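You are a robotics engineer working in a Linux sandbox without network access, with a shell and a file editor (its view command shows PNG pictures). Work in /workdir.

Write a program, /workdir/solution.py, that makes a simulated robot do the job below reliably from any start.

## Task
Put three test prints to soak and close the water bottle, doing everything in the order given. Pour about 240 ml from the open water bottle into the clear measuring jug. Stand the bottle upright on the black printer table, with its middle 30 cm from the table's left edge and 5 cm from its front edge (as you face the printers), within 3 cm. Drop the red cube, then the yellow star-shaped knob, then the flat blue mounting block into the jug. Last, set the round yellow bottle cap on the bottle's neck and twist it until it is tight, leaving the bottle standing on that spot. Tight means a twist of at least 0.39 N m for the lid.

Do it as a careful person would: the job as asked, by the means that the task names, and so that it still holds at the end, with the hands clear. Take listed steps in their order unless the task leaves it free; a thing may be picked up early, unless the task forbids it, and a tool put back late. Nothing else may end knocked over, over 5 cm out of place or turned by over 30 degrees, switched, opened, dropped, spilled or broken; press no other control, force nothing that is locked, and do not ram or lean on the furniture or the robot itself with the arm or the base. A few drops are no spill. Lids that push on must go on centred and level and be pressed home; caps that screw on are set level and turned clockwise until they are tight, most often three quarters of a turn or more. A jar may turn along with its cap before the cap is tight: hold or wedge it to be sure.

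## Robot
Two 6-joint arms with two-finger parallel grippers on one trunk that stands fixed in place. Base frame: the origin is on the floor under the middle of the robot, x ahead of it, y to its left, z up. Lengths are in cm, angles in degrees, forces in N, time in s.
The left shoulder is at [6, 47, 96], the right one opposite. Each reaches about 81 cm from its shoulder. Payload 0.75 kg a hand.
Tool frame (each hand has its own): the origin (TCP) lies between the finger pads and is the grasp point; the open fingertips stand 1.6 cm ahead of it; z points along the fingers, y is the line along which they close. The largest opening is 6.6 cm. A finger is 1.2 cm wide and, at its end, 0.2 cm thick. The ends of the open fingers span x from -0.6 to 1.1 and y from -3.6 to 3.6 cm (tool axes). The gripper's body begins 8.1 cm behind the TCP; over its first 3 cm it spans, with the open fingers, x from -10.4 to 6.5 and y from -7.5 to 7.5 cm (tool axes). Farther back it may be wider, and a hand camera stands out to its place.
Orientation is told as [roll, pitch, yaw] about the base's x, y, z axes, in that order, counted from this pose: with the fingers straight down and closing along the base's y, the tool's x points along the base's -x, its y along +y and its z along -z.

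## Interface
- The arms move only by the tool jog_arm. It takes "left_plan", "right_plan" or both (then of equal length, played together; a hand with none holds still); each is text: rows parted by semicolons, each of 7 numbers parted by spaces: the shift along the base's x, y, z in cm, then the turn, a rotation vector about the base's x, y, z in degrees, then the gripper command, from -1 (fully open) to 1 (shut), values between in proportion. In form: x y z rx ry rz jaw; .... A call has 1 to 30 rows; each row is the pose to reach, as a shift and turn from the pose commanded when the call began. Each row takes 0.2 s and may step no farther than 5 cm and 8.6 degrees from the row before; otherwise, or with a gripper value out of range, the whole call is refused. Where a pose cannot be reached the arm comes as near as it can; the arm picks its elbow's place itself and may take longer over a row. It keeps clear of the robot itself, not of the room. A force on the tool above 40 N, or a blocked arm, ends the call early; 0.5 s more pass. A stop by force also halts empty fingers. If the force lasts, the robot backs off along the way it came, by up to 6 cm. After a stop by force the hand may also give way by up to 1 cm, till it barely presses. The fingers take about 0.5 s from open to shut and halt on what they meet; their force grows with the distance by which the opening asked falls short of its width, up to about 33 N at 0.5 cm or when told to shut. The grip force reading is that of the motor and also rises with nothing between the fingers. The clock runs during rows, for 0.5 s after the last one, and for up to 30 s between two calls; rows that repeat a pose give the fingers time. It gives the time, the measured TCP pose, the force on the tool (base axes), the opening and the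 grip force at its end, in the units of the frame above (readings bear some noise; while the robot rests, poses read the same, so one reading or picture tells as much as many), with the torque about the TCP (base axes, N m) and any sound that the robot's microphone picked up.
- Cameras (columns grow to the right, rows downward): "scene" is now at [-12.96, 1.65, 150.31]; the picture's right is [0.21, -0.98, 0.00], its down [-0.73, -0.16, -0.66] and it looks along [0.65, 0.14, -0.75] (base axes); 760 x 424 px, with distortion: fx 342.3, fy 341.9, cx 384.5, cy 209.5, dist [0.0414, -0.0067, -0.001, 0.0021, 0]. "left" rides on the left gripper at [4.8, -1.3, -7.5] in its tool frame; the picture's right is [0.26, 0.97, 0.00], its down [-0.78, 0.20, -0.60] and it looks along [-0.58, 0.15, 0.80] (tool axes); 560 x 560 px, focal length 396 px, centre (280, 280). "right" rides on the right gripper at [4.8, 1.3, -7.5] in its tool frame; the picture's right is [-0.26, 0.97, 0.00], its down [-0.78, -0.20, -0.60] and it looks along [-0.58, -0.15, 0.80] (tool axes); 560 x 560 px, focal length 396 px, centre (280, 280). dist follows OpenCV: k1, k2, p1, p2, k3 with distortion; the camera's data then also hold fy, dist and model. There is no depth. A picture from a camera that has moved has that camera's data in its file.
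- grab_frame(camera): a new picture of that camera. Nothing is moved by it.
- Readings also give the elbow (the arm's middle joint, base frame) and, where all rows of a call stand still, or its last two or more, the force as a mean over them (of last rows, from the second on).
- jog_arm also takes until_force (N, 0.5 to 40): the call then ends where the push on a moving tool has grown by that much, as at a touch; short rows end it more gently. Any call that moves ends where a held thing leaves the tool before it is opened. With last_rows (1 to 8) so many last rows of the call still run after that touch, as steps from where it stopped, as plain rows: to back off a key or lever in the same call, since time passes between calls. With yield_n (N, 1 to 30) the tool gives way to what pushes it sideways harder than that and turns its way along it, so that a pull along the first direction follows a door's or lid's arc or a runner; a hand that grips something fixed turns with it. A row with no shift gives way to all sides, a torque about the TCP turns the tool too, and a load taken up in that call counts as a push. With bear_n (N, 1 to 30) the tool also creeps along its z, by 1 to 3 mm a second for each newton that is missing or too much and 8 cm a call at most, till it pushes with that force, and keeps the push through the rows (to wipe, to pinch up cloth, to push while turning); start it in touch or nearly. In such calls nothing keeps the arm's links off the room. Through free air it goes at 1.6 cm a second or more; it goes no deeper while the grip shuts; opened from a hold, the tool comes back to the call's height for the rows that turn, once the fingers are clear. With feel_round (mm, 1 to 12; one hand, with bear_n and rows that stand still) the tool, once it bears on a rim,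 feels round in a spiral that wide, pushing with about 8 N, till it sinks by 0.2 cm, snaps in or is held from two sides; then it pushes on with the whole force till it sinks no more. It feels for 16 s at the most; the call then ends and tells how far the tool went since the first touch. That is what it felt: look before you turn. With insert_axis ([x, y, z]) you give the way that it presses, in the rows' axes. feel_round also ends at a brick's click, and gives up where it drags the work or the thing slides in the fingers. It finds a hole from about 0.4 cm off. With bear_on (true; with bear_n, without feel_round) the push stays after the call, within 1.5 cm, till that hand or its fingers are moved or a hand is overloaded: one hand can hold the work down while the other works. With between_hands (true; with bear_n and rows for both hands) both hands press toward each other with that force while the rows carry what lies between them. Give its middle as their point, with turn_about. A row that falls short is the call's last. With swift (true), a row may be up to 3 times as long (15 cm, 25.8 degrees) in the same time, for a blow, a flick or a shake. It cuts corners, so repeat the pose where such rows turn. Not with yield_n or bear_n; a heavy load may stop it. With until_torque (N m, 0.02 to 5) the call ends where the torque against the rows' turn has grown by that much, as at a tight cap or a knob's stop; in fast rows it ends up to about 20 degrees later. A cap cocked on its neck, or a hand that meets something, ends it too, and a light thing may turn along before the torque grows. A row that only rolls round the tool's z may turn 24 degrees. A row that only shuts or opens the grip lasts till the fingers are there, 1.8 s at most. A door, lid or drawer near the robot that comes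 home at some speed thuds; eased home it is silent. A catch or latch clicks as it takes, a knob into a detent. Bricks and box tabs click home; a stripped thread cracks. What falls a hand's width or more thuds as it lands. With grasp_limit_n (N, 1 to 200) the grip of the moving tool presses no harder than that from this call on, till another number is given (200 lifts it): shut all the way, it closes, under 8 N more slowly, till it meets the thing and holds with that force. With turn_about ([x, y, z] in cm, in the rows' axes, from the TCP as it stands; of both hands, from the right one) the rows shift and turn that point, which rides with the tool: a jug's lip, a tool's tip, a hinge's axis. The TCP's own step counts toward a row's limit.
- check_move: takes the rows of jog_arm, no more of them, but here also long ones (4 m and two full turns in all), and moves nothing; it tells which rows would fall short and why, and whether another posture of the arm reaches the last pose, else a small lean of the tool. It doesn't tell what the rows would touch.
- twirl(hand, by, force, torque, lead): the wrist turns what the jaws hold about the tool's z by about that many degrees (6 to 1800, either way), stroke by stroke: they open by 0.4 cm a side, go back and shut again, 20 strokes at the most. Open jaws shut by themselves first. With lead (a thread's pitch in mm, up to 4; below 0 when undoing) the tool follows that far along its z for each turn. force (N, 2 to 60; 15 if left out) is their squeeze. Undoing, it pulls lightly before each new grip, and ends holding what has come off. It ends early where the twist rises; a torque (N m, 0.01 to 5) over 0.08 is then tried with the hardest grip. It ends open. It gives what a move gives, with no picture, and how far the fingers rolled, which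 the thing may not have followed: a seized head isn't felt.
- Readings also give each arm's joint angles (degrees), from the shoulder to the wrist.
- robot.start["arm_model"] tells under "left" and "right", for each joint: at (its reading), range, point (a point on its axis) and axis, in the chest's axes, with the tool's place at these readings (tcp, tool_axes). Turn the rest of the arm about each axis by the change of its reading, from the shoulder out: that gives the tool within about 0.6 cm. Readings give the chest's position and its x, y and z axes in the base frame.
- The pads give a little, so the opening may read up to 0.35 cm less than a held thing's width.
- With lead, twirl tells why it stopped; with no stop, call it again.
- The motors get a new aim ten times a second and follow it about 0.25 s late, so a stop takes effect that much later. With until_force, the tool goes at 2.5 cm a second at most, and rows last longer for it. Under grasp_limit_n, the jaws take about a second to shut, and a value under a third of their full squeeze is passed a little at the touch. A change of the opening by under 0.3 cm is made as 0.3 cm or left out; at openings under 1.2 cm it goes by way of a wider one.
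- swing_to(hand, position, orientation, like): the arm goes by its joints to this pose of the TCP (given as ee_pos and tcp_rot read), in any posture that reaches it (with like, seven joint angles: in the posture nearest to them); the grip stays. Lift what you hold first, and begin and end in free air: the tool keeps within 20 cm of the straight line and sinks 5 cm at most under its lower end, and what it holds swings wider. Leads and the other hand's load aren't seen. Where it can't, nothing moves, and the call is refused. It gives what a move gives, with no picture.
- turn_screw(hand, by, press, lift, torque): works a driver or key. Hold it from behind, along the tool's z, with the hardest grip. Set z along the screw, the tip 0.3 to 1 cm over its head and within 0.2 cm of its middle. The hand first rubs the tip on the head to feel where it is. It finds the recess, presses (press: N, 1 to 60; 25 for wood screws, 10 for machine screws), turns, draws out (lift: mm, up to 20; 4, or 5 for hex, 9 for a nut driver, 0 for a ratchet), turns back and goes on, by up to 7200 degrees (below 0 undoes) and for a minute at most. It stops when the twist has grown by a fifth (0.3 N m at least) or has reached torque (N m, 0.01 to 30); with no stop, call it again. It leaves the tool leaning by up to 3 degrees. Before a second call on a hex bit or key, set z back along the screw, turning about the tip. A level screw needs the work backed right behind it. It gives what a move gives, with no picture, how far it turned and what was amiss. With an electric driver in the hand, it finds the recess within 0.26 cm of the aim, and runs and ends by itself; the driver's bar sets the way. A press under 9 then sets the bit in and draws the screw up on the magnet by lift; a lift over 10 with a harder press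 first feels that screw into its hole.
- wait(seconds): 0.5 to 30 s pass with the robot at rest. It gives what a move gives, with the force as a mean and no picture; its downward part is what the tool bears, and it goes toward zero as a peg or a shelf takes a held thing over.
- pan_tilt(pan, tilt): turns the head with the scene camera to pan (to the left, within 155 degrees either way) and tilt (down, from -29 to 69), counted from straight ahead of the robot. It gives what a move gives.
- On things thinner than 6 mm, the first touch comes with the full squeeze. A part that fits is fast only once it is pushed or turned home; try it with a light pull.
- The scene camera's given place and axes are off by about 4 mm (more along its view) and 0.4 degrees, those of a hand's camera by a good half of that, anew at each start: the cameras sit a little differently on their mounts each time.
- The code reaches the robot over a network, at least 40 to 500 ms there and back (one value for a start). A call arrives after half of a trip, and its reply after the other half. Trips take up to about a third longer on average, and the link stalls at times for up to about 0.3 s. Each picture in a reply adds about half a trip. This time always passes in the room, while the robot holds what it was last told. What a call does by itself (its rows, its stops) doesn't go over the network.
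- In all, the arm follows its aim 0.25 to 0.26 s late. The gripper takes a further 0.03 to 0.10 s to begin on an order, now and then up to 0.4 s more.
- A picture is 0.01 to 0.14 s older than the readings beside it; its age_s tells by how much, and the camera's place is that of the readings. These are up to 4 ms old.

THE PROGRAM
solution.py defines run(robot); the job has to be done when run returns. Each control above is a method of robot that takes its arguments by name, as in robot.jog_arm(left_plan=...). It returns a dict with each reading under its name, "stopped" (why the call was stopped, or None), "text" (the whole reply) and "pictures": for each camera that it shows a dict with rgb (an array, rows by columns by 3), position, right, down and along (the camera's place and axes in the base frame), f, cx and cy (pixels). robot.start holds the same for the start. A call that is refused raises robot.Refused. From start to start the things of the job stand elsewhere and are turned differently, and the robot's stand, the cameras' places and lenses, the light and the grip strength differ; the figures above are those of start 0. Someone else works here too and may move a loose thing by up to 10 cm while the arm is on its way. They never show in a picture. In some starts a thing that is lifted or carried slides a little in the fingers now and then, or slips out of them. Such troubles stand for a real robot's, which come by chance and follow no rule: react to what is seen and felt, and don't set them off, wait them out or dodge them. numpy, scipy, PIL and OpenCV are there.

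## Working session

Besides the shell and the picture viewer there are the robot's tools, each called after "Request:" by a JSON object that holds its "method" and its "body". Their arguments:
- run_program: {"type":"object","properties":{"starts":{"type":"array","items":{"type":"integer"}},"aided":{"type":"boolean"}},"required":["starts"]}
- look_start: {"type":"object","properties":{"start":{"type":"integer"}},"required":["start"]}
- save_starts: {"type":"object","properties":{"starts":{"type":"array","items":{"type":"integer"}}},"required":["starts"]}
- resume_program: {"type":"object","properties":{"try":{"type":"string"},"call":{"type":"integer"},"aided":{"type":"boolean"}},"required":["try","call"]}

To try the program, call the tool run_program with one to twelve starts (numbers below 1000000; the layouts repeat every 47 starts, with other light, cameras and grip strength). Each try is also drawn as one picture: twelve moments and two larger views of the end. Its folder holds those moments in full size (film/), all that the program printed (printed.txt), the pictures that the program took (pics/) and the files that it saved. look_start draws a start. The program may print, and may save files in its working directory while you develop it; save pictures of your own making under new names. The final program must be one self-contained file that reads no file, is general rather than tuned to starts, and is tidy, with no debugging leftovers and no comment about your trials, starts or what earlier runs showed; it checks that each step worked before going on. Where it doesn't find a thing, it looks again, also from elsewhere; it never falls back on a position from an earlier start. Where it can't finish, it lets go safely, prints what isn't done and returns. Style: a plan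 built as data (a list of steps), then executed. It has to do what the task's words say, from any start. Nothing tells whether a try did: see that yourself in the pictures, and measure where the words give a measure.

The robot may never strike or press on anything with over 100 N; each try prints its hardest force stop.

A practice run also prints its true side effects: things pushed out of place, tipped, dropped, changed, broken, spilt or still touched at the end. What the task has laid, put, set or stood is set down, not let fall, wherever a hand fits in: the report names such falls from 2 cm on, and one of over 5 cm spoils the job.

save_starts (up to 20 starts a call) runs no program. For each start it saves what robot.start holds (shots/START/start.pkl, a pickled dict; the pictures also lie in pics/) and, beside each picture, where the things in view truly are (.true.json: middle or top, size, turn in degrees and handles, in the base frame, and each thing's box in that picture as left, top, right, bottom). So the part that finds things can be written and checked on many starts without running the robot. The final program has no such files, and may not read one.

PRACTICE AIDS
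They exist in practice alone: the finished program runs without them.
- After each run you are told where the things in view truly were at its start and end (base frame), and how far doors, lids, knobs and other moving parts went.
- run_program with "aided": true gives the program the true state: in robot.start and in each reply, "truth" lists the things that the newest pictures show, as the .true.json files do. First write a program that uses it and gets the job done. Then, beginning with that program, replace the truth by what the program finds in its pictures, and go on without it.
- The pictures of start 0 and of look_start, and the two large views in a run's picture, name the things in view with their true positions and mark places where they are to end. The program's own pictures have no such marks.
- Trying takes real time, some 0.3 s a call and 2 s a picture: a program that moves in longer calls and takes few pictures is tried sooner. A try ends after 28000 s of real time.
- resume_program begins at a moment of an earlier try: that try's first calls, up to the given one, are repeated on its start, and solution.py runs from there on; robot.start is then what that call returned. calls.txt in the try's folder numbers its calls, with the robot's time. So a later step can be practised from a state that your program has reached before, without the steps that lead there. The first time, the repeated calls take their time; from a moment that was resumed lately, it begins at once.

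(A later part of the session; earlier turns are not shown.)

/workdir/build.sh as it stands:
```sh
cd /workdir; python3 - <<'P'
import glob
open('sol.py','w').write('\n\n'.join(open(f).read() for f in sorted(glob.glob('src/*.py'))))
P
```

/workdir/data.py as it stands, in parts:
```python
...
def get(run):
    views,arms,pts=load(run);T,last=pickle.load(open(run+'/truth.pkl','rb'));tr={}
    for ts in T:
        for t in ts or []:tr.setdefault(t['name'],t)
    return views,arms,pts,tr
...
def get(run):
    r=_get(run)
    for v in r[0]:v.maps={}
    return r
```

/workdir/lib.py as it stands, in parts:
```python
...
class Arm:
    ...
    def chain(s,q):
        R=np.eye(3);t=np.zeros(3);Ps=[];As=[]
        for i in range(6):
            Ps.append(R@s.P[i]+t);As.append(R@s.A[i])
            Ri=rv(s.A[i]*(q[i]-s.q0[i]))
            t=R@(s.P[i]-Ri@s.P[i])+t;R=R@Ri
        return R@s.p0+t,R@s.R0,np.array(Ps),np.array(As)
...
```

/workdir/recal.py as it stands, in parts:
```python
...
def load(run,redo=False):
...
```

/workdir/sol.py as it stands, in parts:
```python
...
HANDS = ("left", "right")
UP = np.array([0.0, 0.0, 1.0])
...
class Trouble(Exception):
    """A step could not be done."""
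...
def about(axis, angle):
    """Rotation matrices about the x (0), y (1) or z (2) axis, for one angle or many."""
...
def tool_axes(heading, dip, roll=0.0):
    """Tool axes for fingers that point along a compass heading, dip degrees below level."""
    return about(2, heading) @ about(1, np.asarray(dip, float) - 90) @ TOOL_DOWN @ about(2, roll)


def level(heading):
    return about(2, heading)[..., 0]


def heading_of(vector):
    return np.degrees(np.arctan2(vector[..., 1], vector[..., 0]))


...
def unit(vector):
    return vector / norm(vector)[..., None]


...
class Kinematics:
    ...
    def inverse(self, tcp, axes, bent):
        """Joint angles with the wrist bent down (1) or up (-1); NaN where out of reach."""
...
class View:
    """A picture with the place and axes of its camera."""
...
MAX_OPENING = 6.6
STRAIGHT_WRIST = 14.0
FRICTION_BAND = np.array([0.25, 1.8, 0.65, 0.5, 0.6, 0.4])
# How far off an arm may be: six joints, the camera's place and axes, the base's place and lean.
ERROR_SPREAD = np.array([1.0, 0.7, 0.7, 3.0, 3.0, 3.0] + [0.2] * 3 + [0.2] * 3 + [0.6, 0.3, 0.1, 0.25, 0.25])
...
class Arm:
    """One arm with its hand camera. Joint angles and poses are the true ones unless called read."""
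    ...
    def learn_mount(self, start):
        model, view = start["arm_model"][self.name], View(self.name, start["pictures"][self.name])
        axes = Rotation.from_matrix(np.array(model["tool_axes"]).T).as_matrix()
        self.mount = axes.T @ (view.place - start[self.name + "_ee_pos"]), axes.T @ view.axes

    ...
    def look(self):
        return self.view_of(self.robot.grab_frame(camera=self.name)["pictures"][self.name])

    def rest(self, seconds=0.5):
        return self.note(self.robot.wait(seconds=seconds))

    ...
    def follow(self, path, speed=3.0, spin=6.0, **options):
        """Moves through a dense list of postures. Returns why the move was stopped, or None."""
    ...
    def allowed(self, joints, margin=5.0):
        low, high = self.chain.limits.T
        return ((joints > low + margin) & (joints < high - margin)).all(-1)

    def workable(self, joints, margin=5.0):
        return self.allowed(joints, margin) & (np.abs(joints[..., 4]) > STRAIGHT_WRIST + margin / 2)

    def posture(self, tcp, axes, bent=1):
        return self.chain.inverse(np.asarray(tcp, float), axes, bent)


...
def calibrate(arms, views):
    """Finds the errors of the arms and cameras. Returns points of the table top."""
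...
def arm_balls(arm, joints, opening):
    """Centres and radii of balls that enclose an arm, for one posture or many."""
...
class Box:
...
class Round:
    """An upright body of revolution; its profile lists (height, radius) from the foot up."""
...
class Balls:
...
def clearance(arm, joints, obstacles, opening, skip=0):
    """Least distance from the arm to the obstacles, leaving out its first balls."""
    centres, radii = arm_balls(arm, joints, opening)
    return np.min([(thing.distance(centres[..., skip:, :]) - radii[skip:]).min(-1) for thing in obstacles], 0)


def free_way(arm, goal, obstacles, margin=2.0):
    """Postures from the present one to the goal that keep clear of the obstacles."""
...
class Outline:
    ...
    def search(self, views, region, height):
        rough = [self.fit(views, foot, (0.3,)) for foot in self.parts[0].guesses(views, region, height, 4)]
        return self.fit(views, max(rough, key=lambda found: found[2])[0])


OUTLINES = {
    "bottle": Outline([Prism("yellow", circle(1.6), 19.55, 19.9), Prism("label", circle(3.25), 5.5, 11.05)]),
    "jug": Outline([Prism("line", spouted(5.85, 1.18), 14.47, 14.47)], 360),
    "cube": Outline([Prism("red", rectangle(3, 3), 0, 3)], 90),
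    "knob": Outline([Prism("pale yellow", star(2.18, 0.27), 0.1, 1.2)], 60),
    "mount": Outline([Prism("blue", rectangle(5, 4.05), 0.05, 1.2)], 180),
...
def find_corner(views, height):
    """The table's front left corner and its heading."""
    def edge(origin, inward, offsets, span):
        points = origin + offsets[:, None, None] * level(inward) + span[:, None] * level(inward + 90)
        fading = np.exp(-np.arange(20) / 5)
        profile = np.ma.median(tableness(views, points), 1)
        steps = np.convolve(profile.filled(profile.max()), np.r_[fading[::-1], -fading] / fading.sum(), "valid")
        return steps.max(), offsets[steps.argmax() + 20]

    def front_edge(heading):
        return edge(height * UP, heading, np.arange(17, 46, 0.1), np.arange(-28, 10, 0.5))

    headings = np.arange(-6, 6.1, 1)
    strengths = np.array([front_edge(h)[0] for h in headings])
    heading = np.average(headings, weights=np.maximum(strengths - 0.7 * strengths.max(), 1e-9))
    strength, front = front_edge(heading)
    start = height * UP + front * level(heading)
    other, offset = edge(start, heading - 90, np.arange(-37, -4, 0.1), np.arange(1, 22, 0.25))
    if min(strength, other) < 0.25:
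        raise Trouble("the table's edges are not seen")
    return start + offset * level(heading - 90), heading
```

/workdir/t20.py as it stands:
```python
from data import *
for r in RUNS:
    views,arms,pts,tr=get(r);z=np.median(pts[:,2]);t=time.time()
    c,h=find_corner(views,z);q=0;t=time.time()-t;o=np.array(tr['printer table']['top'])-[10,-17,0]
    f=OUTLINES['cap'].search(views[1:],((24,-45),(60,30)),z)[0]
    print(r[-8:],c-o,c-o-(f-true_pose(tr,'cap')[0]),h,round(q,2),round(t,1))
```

```bash
cd /workdir && python3 - <<'E'
def sub(f,a,b):
    s=open(f).read();assert a in s,(f,a);open(f,'w').write(s.replace(a,b,1))
s=open('src/e_find.py').read()
i=s.index('    def front_edge(heading):');j=s.index('    other, offset')
s=s[:i]+'''    (first, right), (second, left) = (edge(height * UP, 0, np.arange(17, 46, 0.1), np.arange(y - 9, y + 9, 0.5))
                                      for y in (-24, 2))
    heading = np.degrees(np.arctan2(right - left, 26))
    start = np.array([left, 2, height])
'''+s[j:]
s=s.replace('''    other, offset = edge(start, heading - 90, np.arange(-37, -4, 0.1), np.arange(1, 22, 0.25))
    if min(strength, other) < 0.25:''','''    third, offset = edge(start, heading - 90, np.arange(-35, -2, 0.1), np.arange(1, 22, 0.25))
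    if min(first, second, third) < 0.2 or abs(heading) > 10:''')
open('src/e_find.py','w').write(s)
sub('src/c_arm.py','''        return self.allowed(joints, margin) & (np.abs(joints[..., 4]) > STRAIGHT_WRIST + margin / 2)''',
'''        return (self.allowed(joints, margin) & (np.abs(joints[..., 4]) > STRAIGHT_WRIST + margin / 2)
                & (joints[..., 2] < STRAIGHT_ELBOW - margin))''')
sub('src/c_arm.py','STRAIGHT_WRIST = 14.0\n','STRAIGHT_WRIST = 14.0\nSTRAIGHT_ELBOW = 155.0\n')
E
cat >> src/d_room.py <<'E'


BOTTLE_PROFILE = [(0, 3.2), (13.5, 3.2), (19, 1.4), (19.4, 1.65), (21.3, 1.65)]
JUG_HEIGHT = 14.5


def bodies(name, foot, heading):
    """The obstacles that a thing makes."""
    if name == "bottle":
        return [Round(foot, BOTTLE_PROFILE)]
    if name == "jug":
        return [Round(foot, [(0, 4.7), (JUG_HEIGHT + 0.1, 5.9)], hollow=True),
                Box((5.5, -0.9, 3), (10.3, 0.9, 13.6), foot, heading), Box((-7.2, -1.5, 11.5), (-5.6, 1.5, 14.6), foot, heading)]
    if name == "cube":
        return [Box((-1.5, -1.5, 0), (1.5, 1.5, 3), foot, heading)]
    if name == "mount":
        return [Box((-2.5, -2, 0), (2.5, 2, 1.2), foot, heading), Round(foot, [(0, 0.9), (2.7, 0.9)])]
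    if name == "knob":
        return [Round(foot, [(0, 2.4), (1.3, 2.4), (1.4, 0.9), (2.6, 0.9)])]
    return [Round(foot, [(0, 1.6), (1.3, 1.6)])]


class Room:
    """The furniture around the table's front left corner, and where each thing was last seen."""

    FURNITURE = [((21, -33.5, 0), (70, -6, 9.6)), ((17.5, -24, 0), (22, -12, 7)),     # small printer: bed, belt knob
                 ((24, -48, 0), (70, -33, 8)), ((36, -200, 0), (70, 2, 70)),          # its display; both gantries
                 ((0, -200, 0), (70, -57.5, 9.6)), ((27, -70, 0), (70, -52, 40)),     # large printer: bed, upright
                 ((14, 14, -76), (80, 90, 2)), ((22, 22, 0), (80, 90, 30))]           # cart with the spool dryer
    PLATFORM = Box((-60, -100, 0), (17.5, 100, 83.5))

    def __init__(self, corner, heading):
        self.corner, self.heading, self.things = corner, heading, {}
        self.table = Box((0, -200, -76), (100, 0, 0), corner, heading)
        self.furniture = [self.PLATFORM] + [Box(*box, corner, heading) for box in self.FURNITURE]

    def spot(self, from_front, from_left):
        return self.corner + np.multiply.outer(from_front, level(self.heading)) + np.multiply.outer(from_left, level(self.heading - 90))

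    def obstacles(self, *without):
        return (self.furniture + ([] if "table" in without else [self.table])
                + [body for name, pose in self.things.items() if name not in without for body in bodies(name, *pose)])
E
cat > src/g_job.py <<'E'
# ---------------------------------------------------------------- the job

# Hand poses (x, y, z, heading, dip, roll) from which the table is surveyed, and where the hands wait.
SURVEY = {
    "left": [(40, 28, 106, -100, 40, 140), (40, 2, 106, -60, 60, -150), (28, 24, 108, -70, 30, -120),
             (38, 30, 104, 10, 100, 100), (40, 22, 106, 30, 120, 100), (30, 14, 106, -60, 80, 0),
             (14, 2, 106, 20, 70, 40), (18, 16, 108, 10, 40, 120)],
    "right": [(38, -30, 106, 100, 30, 100), (40, -28, 104, 90, 70, -70), (36, -18, 104, 40, 110, -40),
              (32, 2, 110, 80, 60, 150), (30, -8, 106, 70, 80, 20), (16, -2, 108, -20, 30, -130),
              (18, -24, 106, 20, 40, -120), (24, -30, 104, -20, 60, -120)]}
PARKED = {"left": (20, 36, 112, -30, 80, 0), "right": (20, -36, 112, 30, 80, 0)}
UNSURVEYED = [Box((20, -100, 0), (200, 100, 99)), Box((62, -100, 0), (200, 100, 200)), Box((-50, -100, 0), (20, 100, 90))]


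def grid(*choices):
    """All combinations of the choices, one array for each."""
    return [values.ravel() for values in np.meshgrid(*choices, indexing="ij")]


class Workplace:
    """Moving about and looking."""

    def __init__(self, robot):
        self.robot, self.room = robot, None
        self.arms = {hand: Arm(robot, hand) for hand in HANDS}
        self.left, self.right = self.arms["left"], self.arms["right"]

    def other(self, arm):
        return self.right if arm is self.left else self.left

    def obstacles(self, arm, *without):
        other = self.other(arm)
        return (self.room.obstacles(*without) if self.room else UNSURVEYED) + [Balls(*arm_balls(other, other.joints, other.opening))]

    def go(self, arm, joints):
        arm.follow(free_way(arm, joints, self.obstacles(arm)), 4, 7)

    def go_to_pose(self, arm, pose):
        self.go(arm, arm.posture(pose[:3], tool_axes(*pose[3:])))

    def park(self, arm):
        self.go_to_pose(arm, PARKED[arm.name])

    def best_way(self, arm, places, turns, cost, obstacles, opening=MAX_OPENING, least=0.4, plenty=2.0):
        """Of many ways (axis 0), each a short list of poses (axis 1), the cheapest that the arm can go.

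        Returns its number and its postures, or None."""
        joints = np.concatenate([arm.chain.inverse(places, turns, bent) for bent in (1, -1)])
        cost = np.tile(cost, 2) + 3.0 * ~arm.workable(joints, 15).all(1)
        smooth = np.abs(np.diff(joints, axis=1, prepend=joints[:, :1])).max((1, 2)) < 70
        ways = np.flatnonzero(arm.workable(joints, 7).all(1) & smooth)
        best, lowest = None, np.inf
        for batch in np.array_split(ways[np.argsort(cost[ways])], len(ways) // 40 + 1):
            if not len(batch) or cost[batch[0]] > lowest:
                break
            room = clearance(arm, joints[batch], obstacles, opening).min(1)
            total = np.where(room > least, cost[batch] + 10 * np.maximum(plenty - room, 0), np.inf)
            if total.min() < lowest:
                best, lowest = batch[total.argmin()], total.min()
        return None if best is None else (best % len(places), joints[best])

    def aim_camera(self, arm, target, eyes, cost):
        """Moves the hand's camera to one of these places, so that it sees the target between the fingers."""
        which, roll = grid(np.arange(len(eyes)), np.arange(0, 360, 15))
        sight = unit(target - eyes[which])
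        turns = tool_axes(heading_of(sight), -np.degrees(np.arcsin(sight[:, 2])), roll) @ about(1, 38)
        places = eyes[which] - turns @ arm.mount[0]
        way = self.best_way(arm, places[:, None], turns[:, None], cost[which], self.obstacles(arm), least=1.5, plenty=3)
        if way is None:
            raise Trouble(f"the {arm.name} hand finds no place to look from")
        self.go(arm, way[1][0])
        arm.rest()

    def survey(self):
        for arm in self.arms.values():
            arm.learn_mount(self.robot.start)
            self.park(arm)
        self.robot.pan_tilt(pan=0, tilt=50)
        views = [View("scene", self.robot.grab_frame(camera="scene")["pictures"]["scene"])]
        for hand, arm in self.arms.items():
            for pose in SURVEY[hand]:
                self.go_to_pose(arm, pose)
                arm.rest()
                views.append(arm.look())
            self.park(arm)
        errors, points, support = calibrate(self.arms, views)
        self.scene = views[0].place, views[0].axes
        self.views = views
        self.room = Room(*find_corner(views, np.median(points[:, 2])))
        region = self.room.spot(0, 58)[:2], self.room.spot(26, 0)[:2]
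        for name, outline in OUTLINES.items():
            self.room.things[name] = outline.search(views[1:], region, self.room.corner[2])[:2]
E
sh build.sh; python3 t20.py
cat > dev.py <<'E'
from sol import *
import pickle,os,time,sol
np.set_printoptions(precision=2,suppress=True,linewidth=190)
def P(*a):print(*a,file=open('o.txt','a'))
class Rec:
    """records all calls"""
    def __init__(s,robot):s._r=robot;s.start=robot.start;s.Refused=robot.Refused;s.log=[('start',{},robot.start)];s.n=0
    def __getattr__(s,n):
        if n.startswith('_'):raise AttributeError(n)
        def f(**k):
            r=getattr(s._r,n)(**k);s.n+=1;s.log.append((n,k,{a:b for a,b in r.items() if a!='pictures'}))
            if r.get('stopped'):P('STOP',s.n,n,r['stopped'])
            return r
        return f
    def __reduce__(s):return (int,(s.n,))
    def save(s):pickle.dump(s.log,open('log.pkl','wb'))
def keep(job):
    for v in getattr(job,'views',[]):v.maps={};v.features=None
    pickle.dump(job,open(f'state{job.robot.n}.pkl','wb'));P('state',job.robot.n,'t',max(a.time for a in job.arms.values()))
def restore(path,robot=None):
    job=pickle.load(open('/workdir/runs/'+path,'rb'))
    if robot is not None:
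        R=Rec(robot);R.n=job.robot;job.robot=R
        for a in job.arms.values():a.robot=R
    return job
NAMES={'bottle':'water bottle','jug':'measuring jug','cube':'printed cube','knob':'printed knob','mount':'printed mount','cap':'lid'}
def truth(job,*names):
    r=job.robot.grab_frame(camera='scene')
    for t in r.get('truth',[]):
        if t['name'] in [NAMES[n] for n in names]:P('   truth',{k:v for k,v in t.items() if k not in('box','size','handles')})
E
cat > solution.py <<'E'
import sys
sys.path.insert(0,'/workdir')
from dev import *
def run(robot):
    J=Workplace(Rec(robot));J.survey();P(J.room.corner,J.room.things);keep(J)
E
```

```text
1_start0 [-0.3 -0.3 -0.1] [-0.27 -0.07  0.  ] 0.6610758115854383 0 0.1
_start17 [-0.37 -0.   -0.  ] [-0.24 -0.05  0.  ] 0.6610758115854383 0 0.0
_start21 [-0.3  -0.4  -0.02] [ 0.12 -0.04  0.  ] 0.0 0 0.1
_start28 [-0.58 -0.   -0.07] [-0.94 -0.25  0.  ] 0.8814039965821503 0 0.1
1_start3 [ 0.1   0.3  -0.02] [0.02 0.13 0.  ] -0.4407280727610204 0 0.0Traceback (most recent call last):
  File "/workdir/t20.py", line 4, in <module>
    c,h=find_corner(views,z);q=0;t=time.time()-t;o=np.array(tr['printer table']['top'])-[10,-17,0]
        ~~~~~~~~~~~^^^^^^^^^
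  File "/workdir/sol.py", line 828, in find_corner
    raise Trouble("the table's edges are not seen")
sol.Trouble: the table's edges are not seen
```

Request:
{"method": "run_program", "body": {"starts": [2], "aided": true}}

```text
start 2: the program ran to its end; ended at 108 s after 55 calls; force stops 0; side effects: none; picture: runs/012_start2/film.png
truly, at the start (base frame, cm): water bottle middle [43.4, -3.1, 86.6], turned 163.0 degrees; measuring jug middle [37.0, 14.5, 83.2], turned -7.0 degrees; printer table top [40.0, 3.0, 76.0], turned -90.0 degrees; printed cube middle [32.6, 3.4, 77.5], turned 98.0 degrees; printed knob middle [44.0, -11.0, 77.3], turned -90.0 degrees; printed mount middle [44.0, -18.0, 77.0], turned -90.0 degrees; lid middle [33.0, -4.0, 76.6], turned -90.0 degrees; belt tension knob middle [48.7, 1.0, 81.6], turned to 150.0 degrees (shut 0.0, open 180.0); printed bracket middle [35.1, -18.8, 77.0], turned 2.0 degrees; blue mount brass insert middle [44.0, -18.0, 78.3], slid to -0.0 (shut 0.0, open 0.6); printed fan cover middle [39.3, -26.3, 77.3], turned -85.0 degrees; data cable middle [51.8, 2.2, 78.5]; filament scrap middle [47.7, -19.1, 76.2], turned -70.0 degrees
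truly, at the end (base frame, cm): water bottle middle [43.4, -3.1, 86.6], turned 163.0 degrees; measuring jug middle [37.0, 14.5, 83.2], turned -7.0 degrees; printer table top [40.0, 3.0, 76.0], turned -90.0 degrees; printed cube middle [32.6, 3.4, 77.5], turned 98.0 degrees; printed knob middle [44.0, -11.0, 77.3], turned -90.0 degrees; printed mount middle [44.0, -18.0, 77.0], turned -90.0 degrees; large printer print key middle [32.9, -46.0, 81.1], slid to -0.0 (shut 0.0, open 0.2); large printer heat key middle [32.9, -48.3, 81.1], slid to -0.0 (shut 0.0, open 0.2); large printer park key middle [32.9, -50.5, 81.1], slid to -0.0 (shut 0.0, open 0.2); printed fan cover middle [39.3, -26.3, 77.3], turned -85.0 degrees; printed bracket middle [35.1, -18.8, 77.0], turned 2.0 degrees
truly, parts that move: belt tension knob turns from 0 (shut) to 180 (open) degrees: 150 at the start, 150 to 150 on the way, 150 at the end; blue mount brass insert slides from 0 (shut) to 6 (open) mm: -0 at the start, -0 to -0 on the way, -0 at the end; large printer print key slides from 0 (shut) to 2 (open) mm: -0 at the start, -0 to -0 on the way, -0 at the end; camera light button slides from 0 (shut) to 2 (open) mm: -0 at the start, -0 to -0 on the way, -0 at the end; small printer park key slides from 0 (shut) to 2 (open) mm: -0 at the start, -0 to -0 on the way, -0 at the end; small printer heat key slides from 0 (shut) to 2 (open) mm: -0 at the start, -0 to -0 on the way, -0 at the end; small printer print key slides from 0 (shut) to 2 (open) mm: -0 at the start, -0 to -0 on the way, -0 at the end; large printer heat key slides from 0 (shut) to 2 (open) mm: -0 at the start, -0 to -0 on the way, -0 at the end
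```

```bash
cd /workdir && cat runs/012_start2/o.txt; tail -3 runs/012_start2/calls.txt | cut -c1-200; head -3 runs/012_start2/calls.txt | cut -c1-200
```

```text
[29.5  19.6  75.95] {'bottle': (array([43.24, -3.33, 75.95]), np.float64(0.0)), 'jug': (array([35.45, 14.52, 75.95]), np.float64(-7.035214617652131)), 'cube': (array([32.37,  3.22, 75.95]), np.float64(8.340561040267037)), 'knob': (array([ 43.79, -11.23,  75.95]), np.float64(29.976752626125883)), 'mount': (array([ 43.85, -18.22,  75.95]), np.float64(90.0)), 'cap': (array([32.71, -4.21, 75.95]), np.float64(0.0))}
state 55 t 107.4
53 103.5 s wait
54 103.8 s grab_frame
55 107.4 s jog_arm
1 2.5 s jog_arm
2 5.4 s jog_arm
3 6.9 s pan_tilt
```

```bash
cd /workdir && ls && wc -l src/*.py && cat src/a_geom.py src/b_view.py
```

```text
__pycache__
an.py
ba.py
build.sh
camerr.py
data.py
dev.py
fit.py
lib.py
mont.py
pics
recal.py
runs
shots
sol.py
solution.py
src
start0
t1.py
t10.py
t11.py
t12.py
t13.py
t14.py
t15.py
t16.py
t17.py
t18.py
t19.py
t2.py
t20.py
t21.py
t22.py
t23.py
t24.py
t3.py
t4.py
t5.py
t6.py
t7.py
t8.py
t9.py
tab.py
truecams.pkl
v
  125 src/a_geom.py
  200 src/b_view.py
  202 src/c_arm.py
  128 src/d_room.py
  166 src/e_find.py
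   92 src/g_job.py
  913 total
import copy

import cv2
import numpy as np
from scipy import ndimage, sparse
from scipy.optimize import brentq, least_squares
from scipy.sparse.csgraph import connected_components
from scipy.spatial.transform import Rotation

HANDS = ("left", "right")
UP = np.array([0.0, 0.0, 1.0])
TOOL_DOWN = np.diag([-1.0, 1.0, -1.0])


class Trouble(Exception):
    """A step could not be done."""


# ---------------------------------------------------------------- geometry (cm, degrees)

def turn(vector):
    return Rotation.from_rotvec(np.asarray(vector, float), degrees=True).as_matrix()


def turn_vector(matrix):
    return Rotation.from_matrix(matrix).as_rotvec(degrees=True)


def about(axis, angle):
    """Rotation matrices about the x (0), y (1) or z (2) axis, for one angle or many."""
    angle = np.radians(np.asarray(angle, float))
    i, j = (axis + 1) % 3, (axis + 2) % 3
    matrix = np.zeros(angle.shape + (3, 3))
    matrix[..., axis, axis] = 1
    matrix[..., i, i] = matrix[..., j, j] = np.cos(angle)
    matrix[..., j, i] = np.sin(angle)
    matrix[..., i, j] = -np.sin(angle)
    return matrix


def tool_axes(heading, dip, roll=0.0):
    """Tool axes for fingers that point along a compass heading, dip degrees below level."""
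    return about(2, heading) @ about(1, np.asarray(dip, float) - 90) @ TOOL_DOWN @ about(2, roll)


def level(heading):
    return about(2, heading)[..., 0]


def heading_of(vector):
    return np.degrees(np.arctan2(vector[..., 1], vector[..., 0]))


def norm(vector):
    return np.linalg.norm(vector, axis=-1)


def unit(vector):
    return vector / norm(vector)[..., None]


def wrap(angle, period=360.0):
    return (angle + period / 2) % period - period / 2


class Kinematics:
    """One arm: shoulder yaw and pitch, elbow, and a roll-pitch-roll wrist."""

    JOINTS = [0, 1, 3, 4, 5, 6]

    def __init__(self, start, hand):
        model = start["arm_model"][hand]
        points = np.array(model["point"])[self.JOINTS]
        upper = points[2] - points[1]
        self.side = np.sign(model["axis"][0][2])
        self.shoulder = points[1] + np.round(start["chest position"], 1)
        self.upper, self.fore = norm(upper), norm(points[4] - points[2])
        self.hand = norm(np.array(model["tcp"]) - points[4])
        outward = upper @ level(self.side * model["at"][0])
        self.bend = np.degrees(np.arctan2(outward, upper[2])) - model["at"][1]
        self.limits = np.array(model["range"])[self.JOINTS]
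        self.base = np.eye(3)

    def displaced(self, shift, lean):
        """The same arm with its base shifted, and leaning about x and y."""
        chain = copy.copy(self)
        chain.shoulder, chain.base = self.shoulder + shift, turn([*lean, 0])
        return chain

    def links(self, joints):
        """Elbow, wrist, forearm axes, TCP and tool axes."""
        q = np.moveaxis(np.asarray(joints, float), -1, 0)
        yaw = self.base @ about(2, self.side * q[0])
        elbow = self.shoulder + self.upper * (yaw @ about(1, q[1] + self.bend))[..., 2]
        forearm = yaw @ about(1, q[1] + q[2] - 90)
        wrist = elbow + self.fore * forearm[..., 0]
        axes = forearm @ about(0, self.side * q[3]) @ about(1, q[4]) @ about(0, self.side * q[5]) @ about(1, 90)
        return elbow, wrist, forearm, wrist + self.hand * axes[..., 2], axes

    def forward(self, joints):
        return self.links(joints)[3:]

    def inverse(self, tcp, axes, bent):
        """Joint angles with the wrist bent down (1) or up (-1); NaN where out of reach."""
        reach = (tcp - self.hand * axes[..., 2] - self.shoulder) @ self.base
        span = norm(reach)
        with np.errstate(invalid="ignore"):
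            lift = np.degrees(np.arccos((self.upper ** 2 + span ** 2 - self.fore ** 2) / (2 * self.upper * span)))
            drop = np.degrees(np.arccos((self.fore ** 2 + span ** 2 - self.upper ** 2) / (2 * self.fore * span)))
        rise, yaw = np.degrees(np.arcsin(reach[..., 2] / span)), heading_of(reach)
        pitch = 90 - rise - lift - self.bend
        forearm = self.base @ about(2, yaw) @ about(1, drop - rise)
        m = np.swapaxes(forearm, -1, -2) @ axes @ about(1, -90)
        wrist = np.degrees([np.arctan2(bent * m[..., 1, 0], -bent * m[..., 2, 0]),
                            bent * np.arccos(np.clip(m[..., 0, 0], -1, 1)),
                            np.arctan2(bent * m[..., 0, 1], bent * m[..., 0, 2])])
        return np.stack([self.side * yaw, pitch, drop - rise + 90 - pitch,
                         self.side * wrist[0], wrist[1], self.side * wrist[2]], -1)

    def refine(self, tcp, axes, joints):
        """The joint angles near the given ones that put the tool at this pose."""
        def error(q):
            place, turned = self.forward(q)
            return np.r_[place - tcp, 0.1 * turn_vector(turned @ axes.T), 0.003 * (q - joints)]
        return least_squares(error, joints, method="lm").x
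# ---------------------------------------------------------------- pictures and self-calibration

class View:
    """A picture with the place and axes of its camera."""

    def __init__(self, name, picture, joints=None, opening=0.0):
        self.name, self.rgb, self.joints, self.opening = name, picture["rgb"], joints, opening
        self.place = np.array(picture["position"], float)
        self.axes = Rotation.from_matrix(np.array([picture[k] for k in ("right", "down", "along")]).T).as_matrix()
        self.told = self.place, self.axes
        self.focal = np.array([picture["f"], picture.get("fy", picture["f"])])
        self.centre = np.array([picture["cx"], picture["cy"]]) - 0.5
        self.distortion = np.array(picture.get("dist", np.zeros(5)), float)
        self.grey = cv2.cvtColor(self.rgb, cv2.COLOR_RGB2GRAY)
        self.clear = np.full(self.grey.shape, 255, np.uint8)
        self.features, self.maps = None, {}

    def project(self, points):
        local = (np.asarray(points, float) - self.place) @ self.axes
        depth = np.maximum(local[..., 2], 0.1)
        x, y = local[..., 0] / depth, local[..., 1] / depth
        if self.distortion.any():
            k1, k2, p1, p2, k3 = self.distortion
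            r2 = np.minimum(x * x + y * y, 4.0)
            gain = 1 + r2 * (k1 + r2 * (k2 + r2 * k3))
            x, y = (x * gain + 2 * p1 * x * y + p2 * (r2 + 2 * x * x),
                    y * gain + 2 * p2 * x * y + p1 * (r2 + 2 * y * y))
        return np.stack([x, y], -1) * self.focal + self.centre

    def flat(self, pixels):
        """Pixels as undistorted coordinates at unit depth."""
        scaled = (np.asarray(pixels, float) - self.centre) / self.focal
        return cv2.undistortPoints(scaled.reshape(-1, 1, 2), np.eye(3), self.distortion).reshape(scaled.shape)

    def rays(self, pixels):
        flat = self.flat(pixels)
        return unit(np.concatenate([flat, np.ones_like(flat[..., :1])], -1) @ self.axes.T)

    def at_height(self, pixels, height):
        rays = self.rays(pixels)
        return self.place + rays * ((height - self.place[2]) / np.minimum(rays[..., 2], -1e-3))[..., None]

    def sample(self, image, pixels):
        """Interpolated values of an image at these pixels; 0 outside it."""
        flat = np.clip(np.asarray(pixels, np.float32).reshape(-1, 2), -10, 5000)
        grid = np.concatenate([flat, np.zeros((-len(flat) % 512, 2), np.float32)]).reshape(-1, 512, 2)
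        values = cv2.remap(image, grid, None, cv2.INTER_LINEAR).reshape((-1,) + image.shape[2:])
        return values[:len(flat)].reshape(np.shape(pixels)[:-1] + image.shape[2:])

    def sees(self, pixels):
        return self.sample(self.clear, pixels) == 255

    def cover(self, points, margin=4):
        """Marks the outline of these points as hidden."""
        ahead = points[(points - self.place) @ self.axes[:, 2] > 0.1]
        if len(ahead) > 2:
            hull = cv2.convexHull(np.clip(self.project(ahead), -3e4, 3e4).astype(np.int32))
            cv2.fillConvexPoly(self.clear, hull, 0)
            cv2.polylines(self.clear, [hull], True, 0, 2 * margin)

    def keypoints(self):
        """SIFT points found in the picture as redrawn from straight above, where level surfaces look alike."""
        if self.features is None:
            def ground(cells):
                return np.concatenate([cells * 0.1 + [20, -45], np.full(cells.shape[:-1] + (1,), 80.0)], -1)

            pixels = self.project(ground(np.stack(np.meshgrid(np.arange(620), np.arange(760)), -1)))
            above = self.sample(cv2.GaussianBlur(self.grey, (0, 0), 0.6), pixels)
            usable = cv2.erode(self.sees(pixels).astype(np.uint8), np.ones((9, 9)))
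            sift = cv2.SIFT_create(2500, contrastThreshold=0.01, enable_precise_upscale=True)
            spots = {(p.pt, p.size, p.octave) for p in sift.detect(above, usable)}
            points, marks = sift.compute(above, [cv2.KeyPoint(*pt, size, 0, 0, octave) for pt, size, octave in sorted(spots)])
            self.features = np.zeros((0, 2)), np.zeros((0, 128), np.float32)
            if len(points) > 8:
                self.features = (self.flat(self.project(ground(np.array([p.pt for p in points])))),
                                 np.sqrt(marks / np.maximum(marks.sum(1, keepdims=True), 1)))
        return self.features


def matches(first, second):
    """Index pairs of the keypoints that two views share."""
    (flat_a, marks_a), (flat_b, marks_b) = first.keypoints(), second.keypoints()
    if min(len(flat_a), len(flat_b)) < 20:
        return []
    likeness = marks_a @ marks_b.T
    a, b = np.arange(len(flat_a)), likeness.argmax(1)
    best, mutual = likeness[a, b], likeness.argmax(0)[b] == a
    likeness[a, b] = 0
    keep = mutual & (1 - best < 0.7 * (1 - likeness.max(1)))
    a, b = a[keep], b[keep]
    if len(a) < 20:
        return []
    _, agree = cv2.findEssentialMat(flat_a[a], flat_b[b], np.eye(3), cv2.USAC_MAGSAC, 0.999, 1.2 / first.focal[0])
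    if agree is None or np.count_nonzero(agree) < 20:
        return []
    return list(zip(a[agree[:, 0] > 0], b[agree[:, 0] > 0]))


def sightings(views):
    """For each sighting of a point seen in several views: view number, point number, coordinates."""
    first = np.cumsum([0] + [len(view.keypoints()[0]) for view in views])
    links = np.array([(first[i] + a, first[j] + b) for i in range(len(views)) for j in range(i)
                      for a, b in matches(views[i], views[j])]).reshape(-1, 2)
    graph = sparse.coo_matrix((np.ones(len(links)), links.T), shape=(first[-1], first[-1]))
    point = connected_components(graph, directed=False)[1]
    view = np.repeat(np.arange(len(views)), np.diff(first))
    count = np.bincount(point)
    distinct = np.bincount(np.unique(point * len(views) + view) // len(views))
    keep = ((count > 1) & (count == distinct))[point]
    flat = np.concatenate([v.keypoints()[0] for v in views])
    return view[keep], np.unique(point[keep], return_inverse=True)[1], flat[keep]


def summed(index, values, count):
    total = np.zeros((count,) + values.shape[1:])
    np.add.at(total, index, values)
    return total


def block_matrix(rows, columns, blocks, shape):
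    i, j = np.indices(blocks.shape[1:])
    i, j = rows[:, None, None] * blocks.shape[1] + i, columns[:, None, None] * blocks.shape[2] + j
    return sparse.csr_matrix((blocks.ravel(), (i.ravel(), j.ravel())), shape=shape)


def table_points(points):
    """Which of the points lie on the table top: the most crowded level plane near the front."""
    near = (points[:, 0] > 20) & (points[:, 0] < 48) & (np.abs(points[:, 1]) < 35) & (np.abs(points[:, 2] - 72) < 10)
    if near.sum() < 30:
        raise Trouble("the table top is not seen")
    heights = points[near, 2]
    top = heights[np.argmax((np.abs(heights - heights[:, None]) < 0.3).sum(1))]
    basis, plane = np.c_[points[:, :2], np.ones(len(points))], np.array([0, 0, top])
    for band in (0.6, 0.3, 0.2, 0.15):
        on = np.abs(basis @ plane - points[:, 2]) < band
        plane = np.linalg.lstsq(basis[on & near], points[on & near, 2], rcond=None)[0]
    return on & (points[:, 0] > 20) & (points[:, 0] < 70)


def adjust_bundle(views, model_pose, spread):
    """Fits the errors of joints and camera mounts, and the views' poses, to the points they share.

    The table top is taken to be level. Returns the errors, the table's points, and how many
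    sightings fit in each view."""
    cam, pt, flat = sightings(views)
    if len(pt) < 200:
        raise Trouble("the pictures share too few points")
    cams, pts, errors = len(views), pt.max() + 1, np.zeros(len(spread))
    slack = np.tile(np.repeat([0.03, np.radians(0.04)], 3), cams)
    for view in views:
        view.place, view.axes = model_pose(view, errors)

    def off_model(trial):
        poses = [model_pose(view, trial) for view in views]
        return np.concatenate([np.r_[view.place - place, np.radians(turn_vector(view.axes @ axes.T))]
                               for view, (place, axes) in zip(views, poses)]) / slack

    on_table = np.zeros(pts, bool)
    for noise in (40, 30, 20, 12, 8, 5, 3, 2, 1.5, 1, 0.8, 0.7, 0.6, 0.6, 0.6, 0.6):
        place, axes = np.array([v.place for v in views])[cam], np.array([v.axes for v in views])[cam]
        if noise > 1:
            ray = unit(np.einsum("nij,nj->ni", axes, np.c_[flat, np.ones(len(flat))]))
            across = np.eye(3) * 1.0001 - ray[:, :, None] * ray[:, None]
            target = across @ (place + 50 * ray)[..., None]
            points = np.linalg.solve(summed(pt, across, pts), summed(pt, target, pts))[..., 0]
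        if noise == 0.7:
            on_table = table_points(points) & (np.bincount(pt) > 2)
        sight = points[pt] - place
        local = np.einsum("nji,nj->ni", axes, sight)
        depth = np.maximum(local[:, 2:], 3)
        miss = 400 * (local[:, :2] / depth - flat)
        weight = ((local[:, 2] > 3) / (noise ** 2 + (miss ** 2).sum(1)))[:, None, None]
        by_point = (400 / depth)[..., None] * (axes[:, :, :2] - axes[:, :, 2:] * (local[:, :2] / depth)[:, None]).mT
        by_camera = np.concatenate([-by_point, np.cross(by_point, sight[:, None])], 2)
        level_weight = on_table / 0.06 ** 2
        lift = points[:, 2] - points[:, 2] @ on_table / max(on_table.sum(), 1)
        point_normal = summed(pt, weight * by_point.mT @ by_point, pts) + 1e-3 * np.eye(3)
        point_normal[:, 2, 2] += level_weight
        point_pull = summed(pt, weight * by_point.mT @ miss[..., None], pts).ravel() + np.outer(level_weight * lift, UP).ravel()
        inverse = block_matrix(np.arange(pts), np.arange(pts), np.linalg.inv(point_normal), (3 * pts, 3 * pts))

        # The unknowns besides the points: the views' poses, the table's height, the errors.
        shared = sparse.vstack([block_matrix(cam, pt, weight * by_camera.mT @ by_point, (6 * cams, 3 * pts)),
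                                sparse.csr_matrix(-np.outer(level_weight, UP).reshape(1, -1))])
        own = sparse.block_diag([block_matrix(cam, cam, weight * by_camera.mT @ by_camera, (6 * cams, 6 * cams)),
                                 [[level_weight.sum() + 1e-6]]])
        own_pull = np.r_[summed(cam, weight * by_camera.mT @ miss[..., None], cams).ravel(), -level_weight @ lift]
        off, split = off_model(errors), 6 * cams + 1
        by_error = np.array([off_model(errors + 0.01 * e) - off for e in np.eye(len(errors))]).T / 0.01
        tie = np.c_[np.diag(1 / slack), np.zeros(6 * cams), by_error]
        normal, pull = tie.T @ tie, tie.T @ off
        normal[:split, :split] += (own - shared @ inverse @ shared.T).toarray()
        normal[split:, split:] += np.diag(spread ** -2.0)
        pull += np.r_[own_pull - shared @ (inverse @ point_pull), errors / spread ** 2]
        step = -np.linalg.solve(normal, pull)
        errors = errors + step[split:]
        points = points - (inverse @ (point_pull + shared.T @ step[:split])).reshape(-1, 3)
        for view, change in zip(views, step[:6 * cams].reshape(-1, 6)):
            view.place, view.axes = view.place + change[:3], turn(np.degrees(change[3:])) @ view.axes
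    return errors, points[on_table], np.bincount(cam, norm(miss) < 1.2, cams)
```

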